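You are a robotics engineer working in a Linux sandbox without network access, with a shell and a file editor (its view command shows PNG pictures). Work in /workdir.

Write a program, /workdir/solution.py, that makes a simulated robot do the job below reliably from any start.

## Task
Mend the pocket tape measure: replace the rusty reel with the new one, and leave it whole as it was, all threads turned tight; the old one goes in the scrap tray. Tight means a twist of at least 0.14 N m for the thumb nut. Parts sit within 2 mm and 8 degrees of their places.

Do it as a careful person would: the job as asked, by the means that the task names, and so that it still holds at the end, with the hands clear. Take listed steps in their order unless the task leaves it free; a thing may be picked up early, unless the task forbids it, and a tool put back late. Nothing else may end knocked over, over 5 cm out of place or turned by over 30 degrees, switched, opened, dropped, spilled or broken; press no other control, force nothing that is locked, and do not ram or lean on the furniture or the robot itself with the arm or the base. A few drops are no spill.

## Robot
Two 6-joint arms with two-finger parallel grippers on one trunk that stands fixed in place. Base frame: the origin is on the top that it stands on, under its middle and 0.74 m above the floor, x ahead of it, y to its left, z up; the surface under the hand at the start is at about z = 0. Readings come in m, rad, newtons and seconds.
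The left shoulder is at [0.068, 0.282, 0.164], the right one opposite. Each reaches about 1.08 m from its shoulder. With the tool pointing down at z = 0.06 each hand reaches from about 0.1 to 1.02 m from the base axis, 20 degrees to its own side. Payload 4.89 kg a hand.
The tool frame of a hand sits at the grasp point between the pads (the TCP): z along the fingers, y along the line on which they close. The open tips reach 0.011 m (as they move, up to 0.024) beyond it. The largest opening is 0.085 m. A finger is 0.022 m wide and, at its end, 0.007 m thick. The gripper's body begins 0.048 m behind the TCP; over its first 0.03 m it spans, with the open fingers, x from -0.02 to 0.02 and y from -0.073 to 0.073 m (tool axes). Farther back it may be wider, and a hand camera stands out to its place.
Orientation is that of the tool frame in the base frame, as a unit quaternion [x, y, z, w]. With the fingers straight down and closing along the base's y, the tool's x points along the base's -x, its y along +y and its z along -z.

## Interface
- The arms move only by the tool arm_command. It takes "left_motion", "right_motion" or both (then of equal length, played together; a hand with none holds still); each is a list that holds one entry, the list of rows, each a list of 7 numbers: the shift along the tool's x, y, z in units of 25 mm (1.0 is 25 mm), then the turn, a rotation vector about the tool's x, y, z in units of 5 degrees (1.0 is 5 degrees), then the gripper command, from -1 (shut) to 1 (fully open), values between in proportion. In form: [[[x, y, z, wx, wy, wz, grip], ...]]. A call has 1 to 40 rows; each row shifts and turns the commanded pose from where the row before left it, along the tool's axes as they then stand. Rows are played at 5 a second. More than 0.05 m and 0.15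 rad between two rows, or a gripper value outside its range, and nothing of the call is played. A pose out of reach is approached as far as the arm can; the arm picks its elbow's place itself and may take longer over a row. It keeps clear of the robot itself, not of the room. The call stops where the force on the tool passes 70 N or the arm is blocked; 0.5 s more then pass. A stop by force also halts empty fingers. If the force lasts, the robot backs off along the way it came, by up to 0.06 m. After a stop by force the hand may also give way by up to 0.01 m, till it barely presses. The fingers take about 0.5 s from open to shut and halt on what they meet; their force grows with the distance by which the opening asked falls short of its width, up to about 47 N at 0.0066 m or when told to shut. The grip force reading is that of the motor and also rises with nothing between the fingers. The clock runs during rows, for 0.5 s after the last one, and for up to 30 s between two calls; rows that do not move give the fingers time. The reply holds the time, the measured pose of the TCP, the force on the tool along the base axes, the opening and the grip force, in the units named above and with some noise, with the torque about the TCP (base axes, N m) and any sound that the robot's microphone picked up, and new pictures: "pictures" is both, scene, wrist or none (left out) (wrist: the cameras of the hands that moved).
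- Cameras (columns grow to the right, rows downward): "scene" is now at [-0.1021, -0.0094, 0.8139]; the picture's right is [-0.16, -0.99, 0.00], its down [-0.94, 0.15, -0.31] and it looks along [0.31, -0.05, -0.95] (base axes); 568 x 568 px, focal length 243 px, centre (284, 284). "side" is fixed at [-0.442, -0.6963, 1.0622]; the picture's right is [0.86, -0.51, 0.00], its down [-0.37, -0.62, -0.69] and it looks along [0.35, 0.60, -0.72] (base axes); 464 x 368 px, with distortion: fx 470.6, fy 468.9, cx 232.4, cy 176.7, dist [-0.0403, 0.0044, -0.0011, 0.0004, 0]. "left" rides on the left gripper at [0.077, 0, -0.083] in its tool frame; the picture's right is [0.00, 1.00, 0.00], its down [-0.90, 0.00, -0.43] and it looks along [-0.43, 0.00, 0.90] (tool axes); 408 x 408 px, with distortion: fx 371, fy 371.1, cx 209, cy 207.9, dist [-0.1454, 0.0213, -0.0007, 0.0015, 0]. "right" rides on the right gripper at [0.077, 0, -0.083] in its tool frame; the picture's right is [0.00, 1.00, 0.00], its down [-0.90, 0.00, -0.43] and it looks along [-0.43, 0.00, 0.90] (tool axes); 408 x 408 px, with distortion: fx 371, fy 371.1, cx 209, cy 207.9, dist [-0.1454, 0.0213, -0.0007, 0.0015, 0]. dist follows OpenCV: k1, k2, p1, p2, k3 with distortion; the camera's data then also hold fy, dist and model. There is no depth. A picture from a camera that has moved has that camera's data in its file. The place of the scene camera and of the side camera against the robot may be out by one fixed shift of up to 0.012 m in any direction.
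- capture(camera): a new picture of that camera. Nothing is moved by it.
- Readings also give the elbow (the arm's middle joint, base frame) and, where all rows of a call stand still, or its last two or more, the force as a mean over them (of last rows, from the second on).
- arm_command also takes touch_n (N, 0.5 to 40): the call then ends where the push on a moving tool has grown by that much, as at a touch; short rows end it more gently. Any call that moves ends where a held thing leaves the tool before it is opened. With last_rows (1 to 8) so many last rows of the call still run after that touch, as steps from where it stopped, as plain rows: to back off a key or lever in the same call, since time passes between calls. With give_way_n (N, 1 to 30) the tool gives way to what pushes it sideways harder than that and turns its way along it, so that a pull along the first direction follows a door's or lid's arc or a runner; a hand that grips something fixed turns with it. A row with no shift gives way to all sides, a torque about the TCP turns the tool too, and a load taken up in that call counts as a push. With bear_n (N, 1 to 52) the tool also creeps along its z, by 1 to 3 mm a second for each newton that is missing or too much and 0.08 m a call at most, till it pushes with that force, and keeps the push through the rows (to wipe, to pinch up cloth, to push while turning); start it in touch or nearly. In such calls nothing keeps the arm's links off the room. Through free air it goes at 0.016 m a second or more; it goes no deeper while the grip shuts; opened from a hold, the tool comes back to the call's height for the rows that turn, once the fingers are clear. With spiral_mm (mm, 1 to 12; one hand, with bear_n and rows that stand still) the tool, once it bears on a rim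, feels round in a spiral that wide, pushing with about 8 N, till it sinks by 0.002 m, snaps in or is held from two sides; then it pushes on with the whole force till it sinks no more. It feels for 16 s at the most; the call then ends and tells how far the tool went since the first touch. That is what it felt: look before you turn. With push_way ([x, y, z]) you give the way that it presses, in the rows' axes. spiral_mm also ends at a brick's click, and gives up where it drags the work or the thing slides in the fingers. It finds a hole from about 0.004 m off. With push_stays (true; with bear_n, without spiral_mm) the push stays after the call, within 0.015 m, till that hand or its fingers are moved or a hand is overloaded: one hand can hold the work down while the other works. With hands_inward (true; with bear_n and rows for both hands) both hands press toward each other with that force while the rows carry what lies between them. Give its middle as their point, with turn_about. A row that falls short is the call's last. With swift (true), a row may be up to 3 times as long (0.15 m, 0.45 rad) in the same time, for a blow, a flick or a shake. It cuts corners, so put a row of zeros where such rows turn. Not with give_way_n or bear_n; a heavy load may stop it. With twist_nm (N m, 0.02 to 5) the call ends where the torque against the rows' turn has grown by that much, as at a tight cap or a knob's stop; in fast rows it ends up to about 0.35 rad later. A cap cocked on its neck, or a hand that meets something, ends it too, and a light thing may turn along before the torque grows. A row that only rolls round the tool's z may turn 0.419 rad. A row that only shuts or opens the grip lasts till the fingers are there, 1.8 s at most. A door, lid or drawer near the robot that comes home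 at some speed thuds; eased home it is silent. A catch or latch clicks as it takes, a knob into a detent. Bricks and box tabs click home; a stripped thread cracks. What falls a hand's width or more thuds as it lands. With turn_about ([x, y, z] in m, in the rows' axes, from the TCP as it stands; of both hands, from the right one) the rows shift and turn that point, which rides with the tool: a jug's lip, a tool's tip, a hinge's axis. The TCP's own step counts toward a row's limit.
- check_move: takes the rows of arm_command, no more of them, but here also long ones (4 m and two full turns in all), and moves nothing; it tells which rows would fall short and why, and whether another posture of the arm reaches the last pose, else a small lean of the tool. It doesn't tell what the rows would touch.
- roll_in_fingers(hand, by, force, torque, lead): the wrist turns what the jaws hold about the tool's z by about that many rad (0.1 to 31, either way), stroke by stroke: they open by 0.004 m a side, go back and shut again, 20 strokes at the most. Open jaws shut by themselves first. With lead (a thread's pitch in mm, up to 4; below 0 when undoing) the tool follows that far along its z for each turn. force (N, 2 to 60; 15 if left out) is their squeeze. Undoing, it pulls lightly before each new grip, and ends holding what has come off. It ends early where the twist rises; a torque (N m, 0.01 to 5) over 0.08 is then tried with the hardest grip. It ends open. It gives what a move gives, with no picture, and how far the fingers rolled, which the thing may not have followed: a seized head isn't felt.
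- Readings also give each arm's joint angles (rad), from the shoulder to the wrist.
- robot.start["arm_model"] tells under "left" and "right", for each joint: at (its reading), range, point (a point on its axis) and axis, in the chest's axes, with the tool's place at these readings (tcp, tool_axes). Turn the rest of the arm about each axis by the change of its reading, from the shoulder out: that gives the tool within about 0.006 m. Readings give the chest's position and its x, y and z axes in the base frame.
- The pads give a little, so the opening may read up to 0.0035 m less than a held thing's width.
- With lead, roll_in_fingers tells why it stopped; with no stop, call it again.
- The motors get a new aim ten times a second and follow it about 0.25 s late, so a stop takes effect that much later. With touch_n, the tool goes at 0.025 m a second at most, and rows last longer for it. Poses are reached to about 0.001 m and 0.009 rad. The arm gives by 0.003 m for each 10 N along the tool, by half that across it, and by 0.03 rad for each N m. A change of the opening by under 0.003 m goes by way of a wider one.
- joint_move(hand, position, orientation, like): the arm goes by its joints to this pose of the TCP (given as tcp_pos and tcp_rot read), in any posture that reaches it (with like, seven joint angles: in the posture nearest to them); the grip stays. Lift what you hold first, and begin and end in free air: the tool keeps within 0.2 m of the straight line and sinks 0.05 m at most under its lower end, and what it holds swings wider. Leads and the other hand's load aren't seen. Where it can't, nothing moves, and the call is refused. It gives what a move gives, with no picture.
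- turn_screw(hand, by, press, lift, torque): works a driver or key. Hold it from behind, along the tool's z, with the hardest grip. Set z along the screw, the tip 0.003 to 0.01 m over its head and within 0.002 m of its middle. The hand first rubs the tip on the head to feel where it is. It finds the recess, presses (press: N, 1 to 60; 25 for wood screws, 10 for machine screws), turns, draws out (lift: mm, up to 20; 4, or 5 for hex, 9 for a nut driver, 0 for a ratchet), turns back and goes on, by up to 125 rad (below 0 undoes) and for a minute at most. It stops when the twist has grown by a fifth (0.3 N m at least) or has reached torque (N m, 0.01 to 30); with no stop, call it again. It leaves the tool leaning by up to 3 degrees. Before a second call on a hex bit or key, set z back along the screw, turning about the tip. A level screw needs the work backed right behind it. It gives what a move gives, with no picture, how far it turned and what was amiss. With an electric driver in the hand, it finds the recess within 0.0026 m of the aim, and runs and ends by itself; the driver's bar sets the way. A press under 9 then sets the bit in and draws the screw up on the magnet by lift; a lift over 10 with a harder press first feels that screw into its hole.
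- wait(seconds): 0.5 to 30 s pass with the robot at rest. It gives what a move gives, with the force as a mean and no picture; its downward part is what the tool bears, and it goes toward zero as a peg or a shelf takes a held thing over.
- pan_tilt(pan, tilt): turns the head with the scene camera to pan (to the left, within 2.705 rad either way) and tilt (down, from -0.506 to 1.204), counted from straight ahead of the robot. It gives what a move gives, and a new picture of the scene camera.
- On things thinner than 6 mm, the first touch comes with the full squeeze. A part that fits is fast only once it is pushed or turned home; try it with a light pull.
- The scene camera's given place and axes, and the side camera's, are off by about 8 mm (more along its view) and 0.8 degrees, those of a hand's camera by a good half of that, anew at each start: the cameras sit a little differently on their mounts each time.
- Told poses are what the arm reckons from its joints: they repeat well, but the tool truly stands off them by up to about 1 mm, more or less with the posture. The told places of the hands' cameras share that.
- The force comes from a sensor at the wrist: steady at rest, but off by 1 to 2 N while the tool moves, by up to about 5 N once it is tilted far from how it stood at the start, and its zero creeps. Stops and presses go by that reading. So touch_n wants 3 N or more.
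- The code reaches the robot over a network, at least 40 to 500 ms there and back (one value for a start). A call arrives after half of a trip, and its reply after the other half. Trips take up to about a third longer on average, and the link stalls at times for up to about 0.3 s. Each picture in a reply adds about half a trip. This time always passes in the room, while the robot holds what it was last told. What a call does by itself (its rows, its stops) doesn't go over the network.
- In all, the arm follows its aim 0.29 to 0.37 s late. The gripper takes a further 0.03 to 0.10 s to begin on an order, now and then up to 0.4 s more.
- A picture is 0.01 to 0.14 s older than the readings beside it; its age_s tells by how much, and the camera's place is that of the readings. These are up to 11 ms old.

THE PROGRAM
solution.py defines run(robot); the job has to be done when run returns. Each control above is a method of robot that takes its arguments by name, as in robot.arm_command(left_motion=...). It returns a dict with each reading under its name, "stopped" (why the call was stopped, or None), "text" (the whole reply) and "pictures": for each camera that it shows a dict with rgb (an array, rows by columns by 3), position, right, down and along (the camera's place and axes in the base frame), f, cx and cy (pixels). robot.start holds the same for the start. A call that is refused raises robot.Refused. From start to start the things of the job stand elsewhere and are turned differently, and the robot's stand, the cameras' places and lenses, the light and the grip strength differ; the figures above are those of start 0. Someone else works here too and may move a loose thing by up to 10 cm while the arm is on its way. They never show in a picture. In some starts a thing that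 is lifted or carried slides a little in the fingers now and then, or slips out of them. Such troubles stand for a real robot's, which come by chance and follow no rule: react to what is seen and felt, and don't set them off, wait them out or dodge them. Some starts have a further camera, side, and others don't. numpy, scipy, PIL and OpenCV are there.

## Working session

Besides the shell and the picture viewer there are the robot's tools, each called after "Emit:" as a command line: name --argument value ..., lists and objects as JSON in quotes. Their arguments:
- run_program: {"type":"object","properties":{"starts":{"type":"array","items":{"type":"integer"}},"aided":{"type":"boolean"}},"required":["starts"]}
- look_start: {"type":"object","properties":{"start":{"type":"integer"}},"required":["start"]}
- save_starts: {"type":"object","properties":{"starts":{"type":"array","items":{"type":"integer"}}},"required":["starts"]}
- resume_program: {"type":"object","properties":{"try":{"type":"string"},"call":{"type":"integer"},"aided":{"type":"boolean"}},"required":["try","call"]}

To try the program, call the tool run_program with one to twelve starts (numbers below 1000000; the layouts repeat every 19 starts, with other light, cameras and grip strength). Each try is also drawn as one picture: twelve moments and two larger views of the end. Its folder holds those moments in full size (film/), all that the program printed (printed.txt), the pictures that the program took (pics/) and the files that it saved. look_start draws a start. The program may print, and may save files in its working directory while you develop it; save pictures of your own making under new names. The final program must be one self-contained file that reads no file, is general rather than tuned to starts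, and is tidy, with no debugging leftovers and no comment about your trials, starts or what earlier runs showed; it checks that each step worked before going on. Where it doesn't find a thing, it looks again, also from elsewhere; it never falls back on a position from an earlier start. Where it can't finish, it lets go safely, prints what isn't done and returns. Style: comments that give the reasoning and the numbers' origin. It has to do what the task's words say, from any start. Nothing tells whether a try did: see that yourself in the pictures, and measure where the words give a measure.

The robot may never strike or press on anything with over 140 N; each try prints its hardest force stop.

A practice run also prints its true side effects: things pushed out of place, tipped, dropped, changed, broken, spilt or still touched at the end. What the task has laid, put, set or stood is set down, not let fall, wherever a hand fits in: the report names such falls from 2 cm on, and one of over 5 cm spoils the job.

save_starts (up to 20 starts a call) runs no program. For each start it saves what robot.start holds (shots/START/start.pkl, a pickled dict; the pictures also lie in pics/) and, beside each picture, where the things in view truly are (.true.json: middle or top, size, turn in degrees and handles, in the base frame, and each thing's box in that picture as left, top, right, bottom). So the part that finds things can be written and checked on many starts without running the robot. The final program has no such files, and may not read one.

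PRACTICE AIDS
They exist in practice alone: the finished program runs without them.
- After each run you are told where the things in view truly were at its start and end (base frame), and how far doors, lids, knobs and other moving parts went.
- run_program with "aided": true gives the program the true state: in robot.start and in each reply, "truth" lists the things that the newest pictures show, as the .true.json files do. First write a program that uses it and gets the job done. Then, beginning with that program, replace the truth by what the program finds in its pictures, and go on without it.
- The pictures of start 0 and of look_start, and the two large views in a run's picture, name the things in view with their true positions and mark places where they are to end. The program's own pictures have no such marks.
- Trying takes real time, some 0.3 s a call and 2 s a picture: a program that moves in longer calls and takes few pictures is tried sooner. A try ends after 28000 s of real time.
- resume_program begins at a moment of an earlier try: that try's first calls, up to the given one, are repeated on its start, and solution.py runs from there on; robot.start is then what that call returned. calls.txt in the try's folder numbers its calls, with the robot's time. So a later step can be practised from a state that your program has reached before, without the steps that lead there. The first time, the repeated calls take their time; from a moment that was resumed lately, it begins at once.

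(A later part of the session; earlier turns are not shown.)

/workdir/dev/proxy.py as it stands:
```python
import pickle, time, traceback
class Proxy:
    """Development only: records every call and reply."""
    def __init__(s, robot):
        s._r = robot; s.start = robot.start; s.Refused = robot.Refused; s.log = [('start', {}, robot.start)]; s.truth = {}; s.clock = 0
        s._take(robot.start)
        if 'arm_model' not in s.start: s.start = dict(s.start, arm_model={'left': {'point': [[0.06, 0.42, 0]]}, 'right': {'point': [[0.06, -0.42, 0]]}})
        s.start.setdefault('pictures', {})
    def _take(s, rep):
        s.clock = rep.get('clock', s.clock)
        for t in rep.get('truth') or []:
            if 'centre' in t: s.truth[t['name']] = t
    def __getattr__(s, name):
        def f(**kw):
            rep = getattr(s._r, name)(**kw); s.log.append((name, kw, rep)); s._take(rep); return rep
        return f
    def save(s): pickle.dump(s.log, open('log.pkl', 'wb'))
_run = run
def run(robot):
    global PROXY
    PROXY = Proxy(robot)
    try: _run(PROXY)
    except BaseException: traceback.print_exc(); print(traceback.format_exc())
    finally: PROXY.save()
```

```bash
cd /workdir && ls -la . src dev runs | head -100 && wc -l src/*.py && cat build.sh && cat src/a_head.py src/b_arm.py
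```

```text
.:
total 120
drwxr-xr-x  8 agent agent  4096 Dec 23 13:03 .
drwxr-xr-x 22 root  root   4096 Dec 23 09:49 ..
-rwxr-xr-x  1 agent agent   310 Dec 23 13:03 build.sh
drwxr-xr-x  2 agent agent  4096 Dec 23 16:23 dev
drwxr-xr-x  2 agent agent  4096 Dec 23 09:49 pics
drwxr-xr-x 44 agent agent  4096 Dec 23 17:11 runs
drwxr-xr-x 21 agent agent  4096 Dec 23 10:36 shots
-rw-r--r--  1 agent agent 82023 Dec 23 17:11 solution.py
drwxr-xr-x  2 agent agent  4096 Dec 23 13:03 src
drwxr-xr-x  3 agent agent  4096 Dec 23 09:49 start0

dev:
total 92
drwxr-xr-x 2 agent agent 4096 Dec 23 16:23 .
drwxr-xr-x 8 agent agent 4096 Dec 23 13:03 ..
-rw-r--r-- 1 agent agent 1135 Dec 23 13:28 calls.py
-rw-r--r-- 1 agent agent  917 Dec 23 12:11 cam0.py
-rw-r--r-- 1 agent agent  999 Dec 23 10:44 e1.py
-rw-r--r-- 1 agent agent 1480 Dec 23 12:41 e10.py
-rw-r--r-- 1 agent agent 1091 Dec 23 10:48 e2.py
-rw-r--r-- 1 agent agent 1643 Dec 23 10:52 e3.py
-rw-r--r-- 1 agent agent 1118 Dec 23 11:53 e4.py
-rw-r--r-- 1 agent agent  650 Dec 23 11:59 e5.py
-rw-r--r-- 1 agent agent 1681 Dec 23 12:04 e6.py
-rw-r--r-- 1 agent agent 1813 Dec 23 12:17 e7.py
-rw-r--r-- 1 agent agent 3664 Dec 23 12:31 e8.py
-rw-r--r-- 1 agent agent 1241 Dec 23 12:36 e9.py
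-rw-r--r-- 1 agent agent 2325 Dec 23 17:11 exp_twist.py
-rw-r--r-- 1 agent agent 2487 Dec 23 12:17 kin0.py
-rw-r--r-- 1 agent agent 2765 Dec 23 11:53 lib0.py
-rw-r--r-- 1 agent agent  703 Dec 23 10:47 mont.py
-rw-r--r-- 1 agent agent  571 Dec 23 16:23 moves.py
-rw-r--r-- 1 agent agent 1918 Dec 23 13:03 off.py
-rw-r--r-- 1 agent agent 1075 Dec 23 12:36 proxy.py
-rw-r--r-- 1 agent agent 1063 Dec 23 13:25 replay.py
-rw-r--r-- 1 agent agent 4023 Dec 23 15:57 trace.py

runs:
total 176
drwxr-xr-x 44 agent agent 4096 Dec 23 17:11 .
drwxr-xr-x  8 agent agent 4096 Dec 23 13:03 ..
drwxr-xr-x  3 agent agent 4096 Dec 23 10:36 002_start1
drwxr-xr-x  4 agent agent 4096 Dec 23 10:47 003_start4
drwxr-xr-x  4 agent agent 4096 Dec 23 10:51 004_start4
drwxr-xr-x  4 agent agent 4096 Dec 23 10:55 005_start4
drwxr-xr-x  4 agent agent 4096 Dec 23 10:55 005_start9
drwxr-xr-x  4 agent agent 4096 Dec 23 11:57 006_start4
drwxr-xr-x  4 agent agent 4096 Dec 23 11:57 006_start9
drwxr-xr-x  4 agent agent 4096 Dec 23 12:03 007_start9
drwxr-xr-x  4 agent agent 4096 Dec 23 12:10 008_start9
drwxr-xr-x  4 agent agent 4096 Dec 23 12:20 009_start9
drwxr-xr-x  4 agent agent 4096 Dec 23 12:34 010_start0
drwxr-xr-x  4 agent agent 4096 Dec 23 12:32 010_start11
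drwxr-xr-x  4 agent agent 4096 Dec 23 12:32 010_start16
drwxr-xr-x  4 agent agent 4096 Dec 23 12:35 010_start3
drwxr-xr-x  4 agent agent 4096 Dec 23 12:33 010_start7
drwxr-xr-x  4 agent agent 4096 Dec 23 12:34 010_start8
drwxr-xr-x  3 agent agent 4096 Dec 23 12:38 011_start11
drwxr-xr-x  4 agent agent 4096 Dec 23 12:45 012_start9
drwxr-xr-x  4 agent agent 4096 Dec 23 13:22 013_start4
drwxr-xr-x  4 agent agent 4096 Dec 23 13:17 013_start9
drwxr-xr-x  4 agent agent 4096 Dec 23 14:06 014_start0
drwxr-xr-x  4 agent agent 4096 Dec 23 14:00 014_start11
drwxr-xr-x  4 agent agent 4096 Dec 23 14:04 014_start4
drwxr-xr-x  4 agent agent 4096 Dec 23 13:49 014_start9
drwxr-xr-x  3 agent agent 4096 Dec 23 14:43 015_start4
drwxr-xr-x  3 agent agent 4096 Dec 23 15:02 016_start11
drwxr-xr-x  4 agent agent 4096 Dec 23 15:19 017_start9
drwxr-xr-x  4 agent agent 4096 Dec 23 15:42 018_start1
drwxr-xr-x  4 agent agent 4096 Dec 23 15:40 018_start10
drwxr-xr-x  4 agent agent 4096 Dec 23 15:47 018_start13
drwxr-xr-x  4 agent agent 4096 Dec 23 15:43 018_start16
drwxr-xr-x  4 agent agent 4096 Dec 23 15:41 018_start17
drwxr-xr-x  4 agent agent 4096 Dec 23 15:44 018_start18
drwxr-xr-x  4 agent agent 4096 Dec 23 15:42 018_start2
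drwxr-xr-x  4 agent agent 4096 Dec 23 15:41 018_start3
drwxr-xr-x  4 agent agent 4096 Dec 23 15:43 018_start5
drwxr-xr-x  4 agent agent 4096 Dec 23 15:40 018_start6
drwxr-xr-x  4 agent agent 4096 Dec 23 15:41 018_start7
drwxr-xr-x  4 agent agent 4096 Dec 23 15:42 018_start8
drwxr-xr-x  4 agent agent 4096 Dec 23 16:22 019_start8
drwxr-xr-x  4 agent agent 4096 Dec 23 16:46 020_start8
drwxr-xr-x  4 agent agent 4096 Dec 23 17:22 021_start8

src:
total 92
drwxr-xr-x 2 agent agent  4096 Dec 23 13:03 .
drwxr-xr-x 8 agent agent  4096 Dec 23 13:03 ..
-rw-r--r-- 1 agent agent  1062 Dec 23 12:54 a_head.py
-rw-r--r-- 1 agent agent 17652 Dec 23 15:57 b_arm.py
-rw-r--r-- 1 agent agent 18854 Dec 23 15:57 c_vision.py
-rw-r--r-- 1 agent agent 37032 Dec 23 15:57 d_job.py
   40 src/a_head.py
  352 src/b_arm.py
  377 src/c_vision.py
  771 src/d_job.py
 1540 total
#!/bin/bash
# ./build.sh [dev]: join the sources into solution.py
cd /workdir
cat src/a_head.py src/b_arm.py src/c_vision.py src/d_job.py > solution.py
[ "$1" = dev ] && cat dev/trace.py dev/proxy.py >> solution.py
python3 -c "import ast;ast.parse(open('solution.py').read());exec(open('solution.py').read())"
"""Replace the rusty reel of a pocket tape measure."""
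from dataclasses import dataclass

import cv2
import numpy as np
from scipy.ndimage import map_coordinates
from scipy.optimize import least_squares
from scipy.spatial.transform import Rotation

UP = np.array([0.0, 0.0, 1.0])
rad = np.radians


class Trouble(Exception):
    """A step did not work. The caller may try it again or give up."""


def wrap(angle):
    return (angle + np.pi) % (2 * np.pi) - np.pi


def unit(angle):
    return np.stack([np.cos(angle), np.sin(angle), np.zeros_like(angle)], -1)


def spin(angle):
    return Rotation.from_rotvec(angle * UP).as_matrix()


def tool_axes(yaw, lean=0.0):
    """Fingers down with the camera's side (tool x) toward yaw; lean tips the hand to that side."""
    flat, lean = unit(np.asarray(yaw, float)), np.asarray(lean, float)[..., None]
    x, y = flat * np.cos(lean) - UP * np.sin(lean), np.cross(flat, UP)
    return np.stack([x, y, np.cross(x, y)], -1)


def pose(xy, z, yaw, lean=0.0):
    return np.array([xy[0], xy[1], z, yaw, lean], float)


# --------------------------------------------------------------------------------------
# Arms. A state is (x, y, z, yaw, lean) of a TCP; yaw is not wrapped, so that it also tells
# on which side of its range the last joint stands.
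# --------------------------------------------------------------------------------------

# Link lengths and offsets, read from robot.start["arm_model"].
SHOULDER_Z, UPPER_ARM, FOREARM = 0.164, 0.425, 0.392
UPPER_OFFSET, WRIST_OFFSET, WRIST_1, WRIST_2, WRIST_TO_TCP = 0.138, 0.134, 0.127, 0.1, 0.242
PAN_LIMIT, ROLL_LIMIT, ELBOW_LIMITS = 2.32, 2.92, (0.3, 2.8)     # a little inside the joints' ranges
NEAREST_WRIST = 0.22                            # nearer to its base the first joint has to race
FULL_OPENING = 0.085
GIVE = 0.0003                                   # m for each N along the tool

# The camera mast as capsules (end, end, radius with a margin), measured in the scene pictures:
# the leaning pole, the round foot and the two long edges of the plate between them.
MAST = [((0, 0, 0.11), (-0.12, 0, 0.8), 0.026), ((0, 0, 0), (0, 0, 0.02), 0.056),
        ((0.058, 0.013, 0.1), (-0.1, 0.013, 0.1), 0.014),
        ((0.058, -0.013, 0.1), (-0.1, -0.013, 0.1), 0.014)]
# check_move refuses poses that bring links closer than about these distances.
OWN_MARGIN, OTHER_MARGIN = 0.031, 0.023
# The leaflet leans back from its foot: half its width, half its depth and its height.
LEAFLET = np.array([0.21, 0.0965, 0.265])
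LEAFLET_MARGIN = 0.02
TRAVEL_Z = 0.34                                 # fingertips pass over the leaflet
HOVER_Z = 0.075                                 # fingertips pass over everything else


def tip_reach(width):
    """How far the fingertips stand out beyond the TCP: they advance on an arc as they shut."""
    return 0.0247 - 0.0137 * (width / FULL_OPENING) ** 2.4


def segment_distance(points, a, b):
    along = b - a
    t = ((points - a) * along).sum(-1) / ((along * along).sum(-1) + 1e-12)
    return np.linalg.norm(points - a - np.clip(t, 0, 1)[..., None] * along, axis=-1)


def leaflet_distance(points, pose):
    """Distance from the wedge that the leaflet fills. Its y axis points away from its face."""
    x, y, z = np.moveaxis((points - [pose[0], pose[1], 0]) @ spin(pose[2]), -1, 0)
    half_width, half_depth, height = LEAFLET
    slope = np.arctan2(height, 2 * half_depth - 0.01)
    face = z * np.cos(slope) - (y + half_depth) * np.sin(slope)
    return np.max([face, abs(x) - half_width, y - half_depth, z - height], 0)


class Hand:
    """One arm: where it is, what it may touch, and how it gets somewhere."""

    def __init__(self, robot, name, readings):
        self.robot, self.name, self.readings = robot, name, readings
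        self.side = 1 if name == "left" else -1
        self.base = np.array(robot.start["arm_model"][name]["point"][0][:2])
        self.other = None
        self.fixtures = list(MAST)
        self.leaflet = None
        self.camera_fix = np.zeros(6)   # how the camera truly sits on its mount
        self.calibration = 0.0          # what that knowledge is worth
        self.load = 0.0                 # radius of what is carried
        self.opening = self.width       # the opening last asked for
        self.aim, self.aim_axes = self.position, self.axes

    # ---- readings
    def reading(self, key):
        return np.array(self.readings[f"{self.name}_{key}"], float)

    @property
    def position(self):
        return self.reading("tcp_pos")

    @property
    def axes(self):
        return Rotation.from_quat(self.reading("tcp_rot")).as_matrix()

    @property
    def width(self):
        return float(self.reading("width"))

    @property
    def push(self):
        return self.reading("wrist_force")[2]

    def unwrapped_yaw(self, axes):
        joints = self.reading("joint angles")
        near = np.pi + self.side * (joints[6] - joints[0])
        return near + wrap(np.arctan2(axes[1, 0], axes[0, 0]) - near)

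    @property
    def state(self):
        """The commanded state."""
        return np.r_[self.aim, self.unwrapped_yaw(self.aim_axes), -np.arcsin(self.aim_axes[2, 0])]

    def at_height(self, z):
        return pose(self.aim, z, *self.state[3:])

    # ---- geometry
    def pan(self, wrist_xy):
        reach = np.asarray(wrist_xy)[..., :2] - self.base
        sideways = np.arcsin(np.minimum(WRIST_OFFSET / np.linalg.norm(reach, axis=-1), 1))
        return np.arctan2(reach[..., 1], reach[..., 0]) + self.side * sideways

    def yaws(self, xy, step=rad(5)):
        """All yaws that the last joint allows above xy."""
        return self.pan(xy) + np.pi + np.arange(-ROLL_LIMIT + 0.03, ROLL_LIMIT, step)

    def links(self, states, width):
        """The arm as capsules (end, end, radius) in the elbow-up posture, and its room within joint limits."""
        tcp, axes = states[:, :3], tool_axes(states[:, 3], states[:, 4])
        wrist3 = tcp - WRIST_TO_TCP * axes[..., 2]
        pan = self.pan(wrist3)
        out = unit(pan)
        inward = self.side * np.cross(out, UP)
        fifth_axis = self.side * np.cross(inward, axes[..., 2])
        wrist2 = wrist3 - WRIST_2 * fifth_axis / np.linalg.norm(fifth_axis, axis=1)[:, None]
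        wrist1 = wrist2 - WRIST_1 * inward
        shoulder = np.r_[self.base, SHOULDER_Z] + 0 * tcp
        ahead, above = ((wrist1 - shoulder) * out).sum(1), wrist1[:, 2] - SHOULDER_Z
        cosine = (ahead ** 2 + above ** 2 - UPPER_ARM ** 2 - FOREARM ** 2) / (2 * UPPER_ARM * FOREARM)
        bend = np.arccos(np.clip(cosine, -1, 1))
        lift = np.arctan2(ahead, above) - np.arctan2(FOREARM * np.sin(bend), UPPER_ARM + FOREARM * np.cos(bend))
        elbow = shoulder + UPPER_ARM * (np.sin(lift)[:, None] * out + np.cos(lift)[:, None] * UP)

        def tool(*point):
            return tcp + axes @ np.array(point)

        pad, knuckle = width / 2 + 0.005, 0.037 + width / 7
        capsules = [
            (shoulder - SHOULDER_Z * UP, shoulder - 0.12 * UP, 0.076),
            (shoulder - 0.1 * UP, shoulder + 0.02 * UP, 0.06),
            (shoulder + 0.04 * inward, shoulder + 0.158 * inward, 0.06),
            (shoulder + UPPER_OFFSET * inward, elbow + UPPER_OFFSET * inward, 0.052),
            (elbow + 0.02 * inward, elbow + 0.15 * inward, 0.057),
            (elbow, wrist1, 0.04),
            (wrist1 - 0.02 * inward, wrist2, 0.042),
            (1.2 * wrist2 - 0.2 * wrist3, wrist3, 0.042),
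            (tool(0, 0, -0.262), tool(0, 0, -0.115), 0.04),
            (tool(0, -0.03, -0.095), tool(0, 0.03, -0.095), 0.028),
            (tool(0, -knuckle, -0.064), tool(0, knuckle, -0.064), 0.022),
            (tool(0.04, 0, -0.12), tool(0.082, 0, -0.095), 0.022),
            (tool(0, pad, 0.01), tool(0, knuckle, -0.055), 0.013),
            (tool(0, -pad, 0.01), tool(0, -knuckle, -0.055), 0.013)]
        if self.load:
            capsules.append((tool(0, 0, 0.024), tool(0, 0, 0.024), self.load))
        # Joint limits count as 0.2 m for each radian.
        angles = [PAN_LIMIT - abs(pan), ROLL_LIMIT - abs(states[:, 3] - np.pi - pan),
                  bend - ELBOW_LIMITS[0], ELBOW_LIMITS[1] - bend]
        radius = np.linalg.norm(wrist3[:, :2] - self.base, axis=1)
        return capsules, np.minimum(0.2 * np.min(angles, 0), radius - NEAREST_WRIST)

    def clearance(self, states, width=None, other_state=None):
        """Room to spare (m, margins deducted) at each state; below zero it must not be used."""
        states = np.atleast_2d(states)
        capsules, joint_room = self.links(states, self.width if width is None else width)
        centres, radii = [], []
        for a, b, r in capsules[2:]:
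            count = int(np.linalg.norm(b[0] - a[0]) / max(0.9 * r, 0.015)) + 2
            centres.append(a[:, None] + np.linspace(0, 1, count)[:, None] * (b - a)[:, None])
            radii.append(np.full(count, r))
        first_wrist = sum(map(len, radii[:4]))
        centres, radii = np.concatenate(centres, 1), np.concatenate(radii)

        other, _ = self.other.links((self.other.state if other_state is None else other_state)[None], FULL_OPENING)
        obstacles = self.fixtures + [(a[0], b[0], r + OTHER_MARGIN) for a, b, r in other]
        room = [(segment_distance(centres, np.array(a), np.array(b)) - radii - r).min(1) for a, b, r in obstacles]
        for a, b, r in capsules[:4]:
            gap = segment_distance(centres[:, first_wrist:], a[:, None], b[:, None]) - radii[first_wrist:]
            room.append(gap.min(1) - r - OWN_MARGIN)
        if self.leaflet is not None:
            room.append((leaflet_distance(centres, self.leaflet) - radii).min(1) - LEAFLET_MARGIN)
        # Toward the other arm the robot's own check takes the gripper's body for a wide ball.
        body = states[:, :3] - 0.1 * tool_axes(states[:, 3], states[:, 4])[..., 2]
        room += [segment_distance(body, a[0], b[0]) - r - 0.064 - OTHER_MARGIN for a, b, r in other[:5]]
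        return np.min(room + [joint_room], 0)

    def column_clearance(self, states, width):
        """For each state, the least clearance on the way down to it, with the other arm parked."""
        states = np.atleast_2d(states)
        columns = np.concatenate([states + [0, 0, above, 0, 0] for above in (0, 0.022, 0.045)])
        return self.clearance(columns, width, self.other.park_state()).reshape(3, -1).min(0)

    # ---- planning
    def plan(self, goal, floor):
        """Waypoints to goal that keep clear and stay above floor (two random trees, then shortcuts)."""
        start, scale = self.state, np.array([1, 1, 1, 0.1, 0.25])
        width = max(self.width, self.opening)
        # An end that is a little too close to something must still be left or reached.
        need = min(0, *self.clearance([start, goal], width)) - 0.001

        def free(a, b):
            count = int(np.linalg.norm((b - a) * scale) / 0.012) + 2
            return self.clearance(np.linspace(a, b, count), width).min() >= need

        if free(start, goal):
            return [goal]
        random = np.random.default_rng(0)
        trees = [[[start]], [[goal]]]           # each node is kept as its path from the root
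        for turn in range(1500):
            spread = 0.05 + turn / 1000
            low, high = np.minimum(start, goal), np.maximum(start, goal)
            sample = random.uniform(low - spread / scale, high + spread / scale)
            # The room is only known to be empty over the table, short of the wall.
            sample[0] = np.clip(sample[0], min(low[0], -0.1), max(high[0], 0.42))
            sample[1] = np.clip(sample[1], -0.95, 0.95)
            sample[2] = np.clip(sample[2], floor, max(high[2], floor + turn / 1000))
            sample[4] = np.clip(sample[4], low[4], high[4])
            joined = []
            for tree in trees:
                path = min(tree, key=lambda p: np.linalg.norm((p[-1] - sample) * scale))
                if self.clearance(sample, width)[0] >= need and free(path[-1], sample):
                    tree.append(path + [sample])
                    joined.append(path)
            if len(joined) == 2:
                path = joined[0] + [sample] + joined[1][::-1]
                short, at = [], 0
                while at < len(path) - 1:
                    at = next(k for k in range(len(path) - 1, at, -1) if k == at + 1 or free(path[at], path[k]))
                    short.append(path[at])
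                return short
        raise Trouble(f"no clear way for the {self.name} hand")

    # ---- moving
    def row(self, shift=(0, 0, 0), turn=(0, 0, 0)):
        """One row for a shift in the base frame and a turn about the tool's axes; the aim follows it."""
        row = np.r_[self.aim_axes.T @ np.array(shift, float) / 0.025, np.degrees(turn) / 5,
                    np.clip(2 * self.opening / FULL_OPENING - 1, -1, 1)]
        self.aim = self.aim + shift
        self.aim_axes = self.aim_axes @ Rotation.from_rotvec(turn).as_matrix()
        return row.tolist()

    def line(self, goal, step=0.045):
        """Rows straight to a state, within the limits of 0.05 m and 0.15 rad a row."""
        change = np.asarray(goal, float) - self.state
        count = int(max(np.linalg.norm(change[:3]) / step, np.linalg.norm(change[3:]) / 0.135)) + 1
        rows = []
        for state in np.linspace(self.state, goal, count + 1)[1:]:
            turn = Rotation.from_matrix(self.aim_axes.T @ tool_axes(*state[3:])).as_rotvec()
            rows.append(self.row(state[:3] - self.aim, turn))
        return rows

    def roll(self, angle, step=0.41):
        """Rows that turn the upright hand about the vertical (counter-clockwise from above)."""
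        count = int(abs(angle) / step) + 1
        return [self.row(turn=(0, 0, -angle / count)) for _ in range(count)]

    def wiggle(self, radius):
        """Rows that spiral out to radius and back in, swinging 1 degree for each mm out of step with that."""
        count = np.arange(37.0)
        swell = radius * np.sin(np.pi * count / count[-1])
        shifts, turns = swell[:, None] * unit(count), rad(1000 * swell) * np.sin(0.62 * count)
        return [self.row(shift, (0, 0, turn)) for shift, turn in zip(np.diff(shifts, axis=0), np.diff(turns))]

    def still(self, count=1):
        return [self.row() for _ in range(count)]

    def run(self, rows, **options):
        """Play rows, 40 to a call, and keep the aim true. Returns why it stopped, or None."""
        stopped = None
        try:
            for first in range(0, len(rows), 40):
                reply = self.robot.arm_command(**{self.name + "_motion": [rows[first:first + 40]]}, **options)
                self.readings.update(reply)
                stopped = reply["stopped"]
                if stopped:
                    break
        except self.robot.Refused as refusal:
            stopped = f"refused: {refusal}"
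        if stopped and ("touch_n" not in options or "measured one" in stopped):
            self.aim, self.aim_axes = self.position, self.axes
        elif stopped or "bear_n" in options:
            self.aim = np.r_[self.aim[:2], self.position[2] - GIVE * max(self.push, 0)]
        return stopped

    def trust_readings(self, part):
        """In free air the true aim is near the measured pose; this keeps small errors from adding up."""
        self.aim = self.aim + part * (self.position - self.aim)
        turn = Rotation.from_matrix(self.aim_axes.T @ self.axes).as_rotvec()
        self.aim_axes = self.aim_axes @ Rotation.from_rotvec(part * turn).as_matrix()

    def travel(self, goal, floor=HOVER_Z):
        """Go to a state by a clear way that stays above floor, rising to it first."""
        floor = min(floor, goal[2])
        for _ in range(3):
            rows = self.line(self.at_height(floor), 0.02) if self.state[2] < floor - 0.002 else []
            for waypoint in self.plan(goal, floor):
                rows += self.line(waypoint, 0.025 if self.load else 0.045)
            stopped = self.run(rows + self.still())
            arrived = not stopped and np.linalg.norm(self.position - goal[:3]) < 0.004
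            self.trust_readings(0.5 if arrived else 1)
            if self.load and not self.holding:
                raise Trouble(f"the {self.name} hand lost its load")
            if arrived:
                return
        raise Trouble(f"the {self.name} hand did not arrive ({stopped})")

    def rise(self, z, step=0.02):
        if self.state[2] < z:
            self.run(self.line(self.at_height(z), step))

    def feel_down(self, slow_from, lowest, force=3.0):
        """Sink until something is touched, and say whether it was.

        A stop takes 0.3 s, so from slow_from on the hand creeps, which keeps the push under 10 N.
        """
        for z, step, limit in ((slow_from, 0.005, force + 2), (lowest, 0.0012, force)):
            if self.state[2] > z + 0.0005 and self.run(self.line(self.at_height(z), step) + self.still(), touch_n=limit):
                return True
        return self.push > force

    def unload(self):
        """Take back what the arm has given, so that it does not spring down as the fingers open."""
        if self.push > 2:
            self.run(self.line(self.at_height(self.position[2]), 0.004))

    def fingers(self, opening):
        """A lone row for the grip lasts until the fingers are there."""
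        self.opening = opening
        self.run(self.still())

    @property
    def holding(self):
        return self.opening == 0 and self.width > 0.002

    def park_state(self):
        """Swung out and back with the upper arm upright, which frees all the table between the arms."""
        pan = self.side * rad(130)
        xy = self.base + (0.43 * unit(pan) + WRIST_OFFSET * self.side * np.cross(unit(pan), UP))[:2]
        return pose(xy, 0.5, pan + np.pi)

    def to_gate(self):
        """To the state over the work from which the arm swings out, high above anything on the table."""
        xy = (0.28, self.side * 0.18)
        self.travel(pose(xy, TRAVEL_Z + 0.02, self.pan(xy) + np.pi),
                    TRAVEL_Z if self.state[2] > TRAVEL_Z - 0.01 else HOVER_Z)

    def park(self):
        if self.state[2] < TRAVEL_Z - 0.01:
            self.to_gate()
        self.travel(self.park_state(), TRAVEL_Z)


def make_hands(robot):
    readings = dict(robot.start)
    left, right = Hand(robot, "left", readings), Hand(robot, "right", readings)
    left.other, right.other = right, left
    for name, picture in robot.start["pictures"].items():
        if name not in ("left", "right"):
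            for hand in (left, right):
                hand.fixtures.append((picture["position"], picture["position"], 0.07))
    return left, right
```

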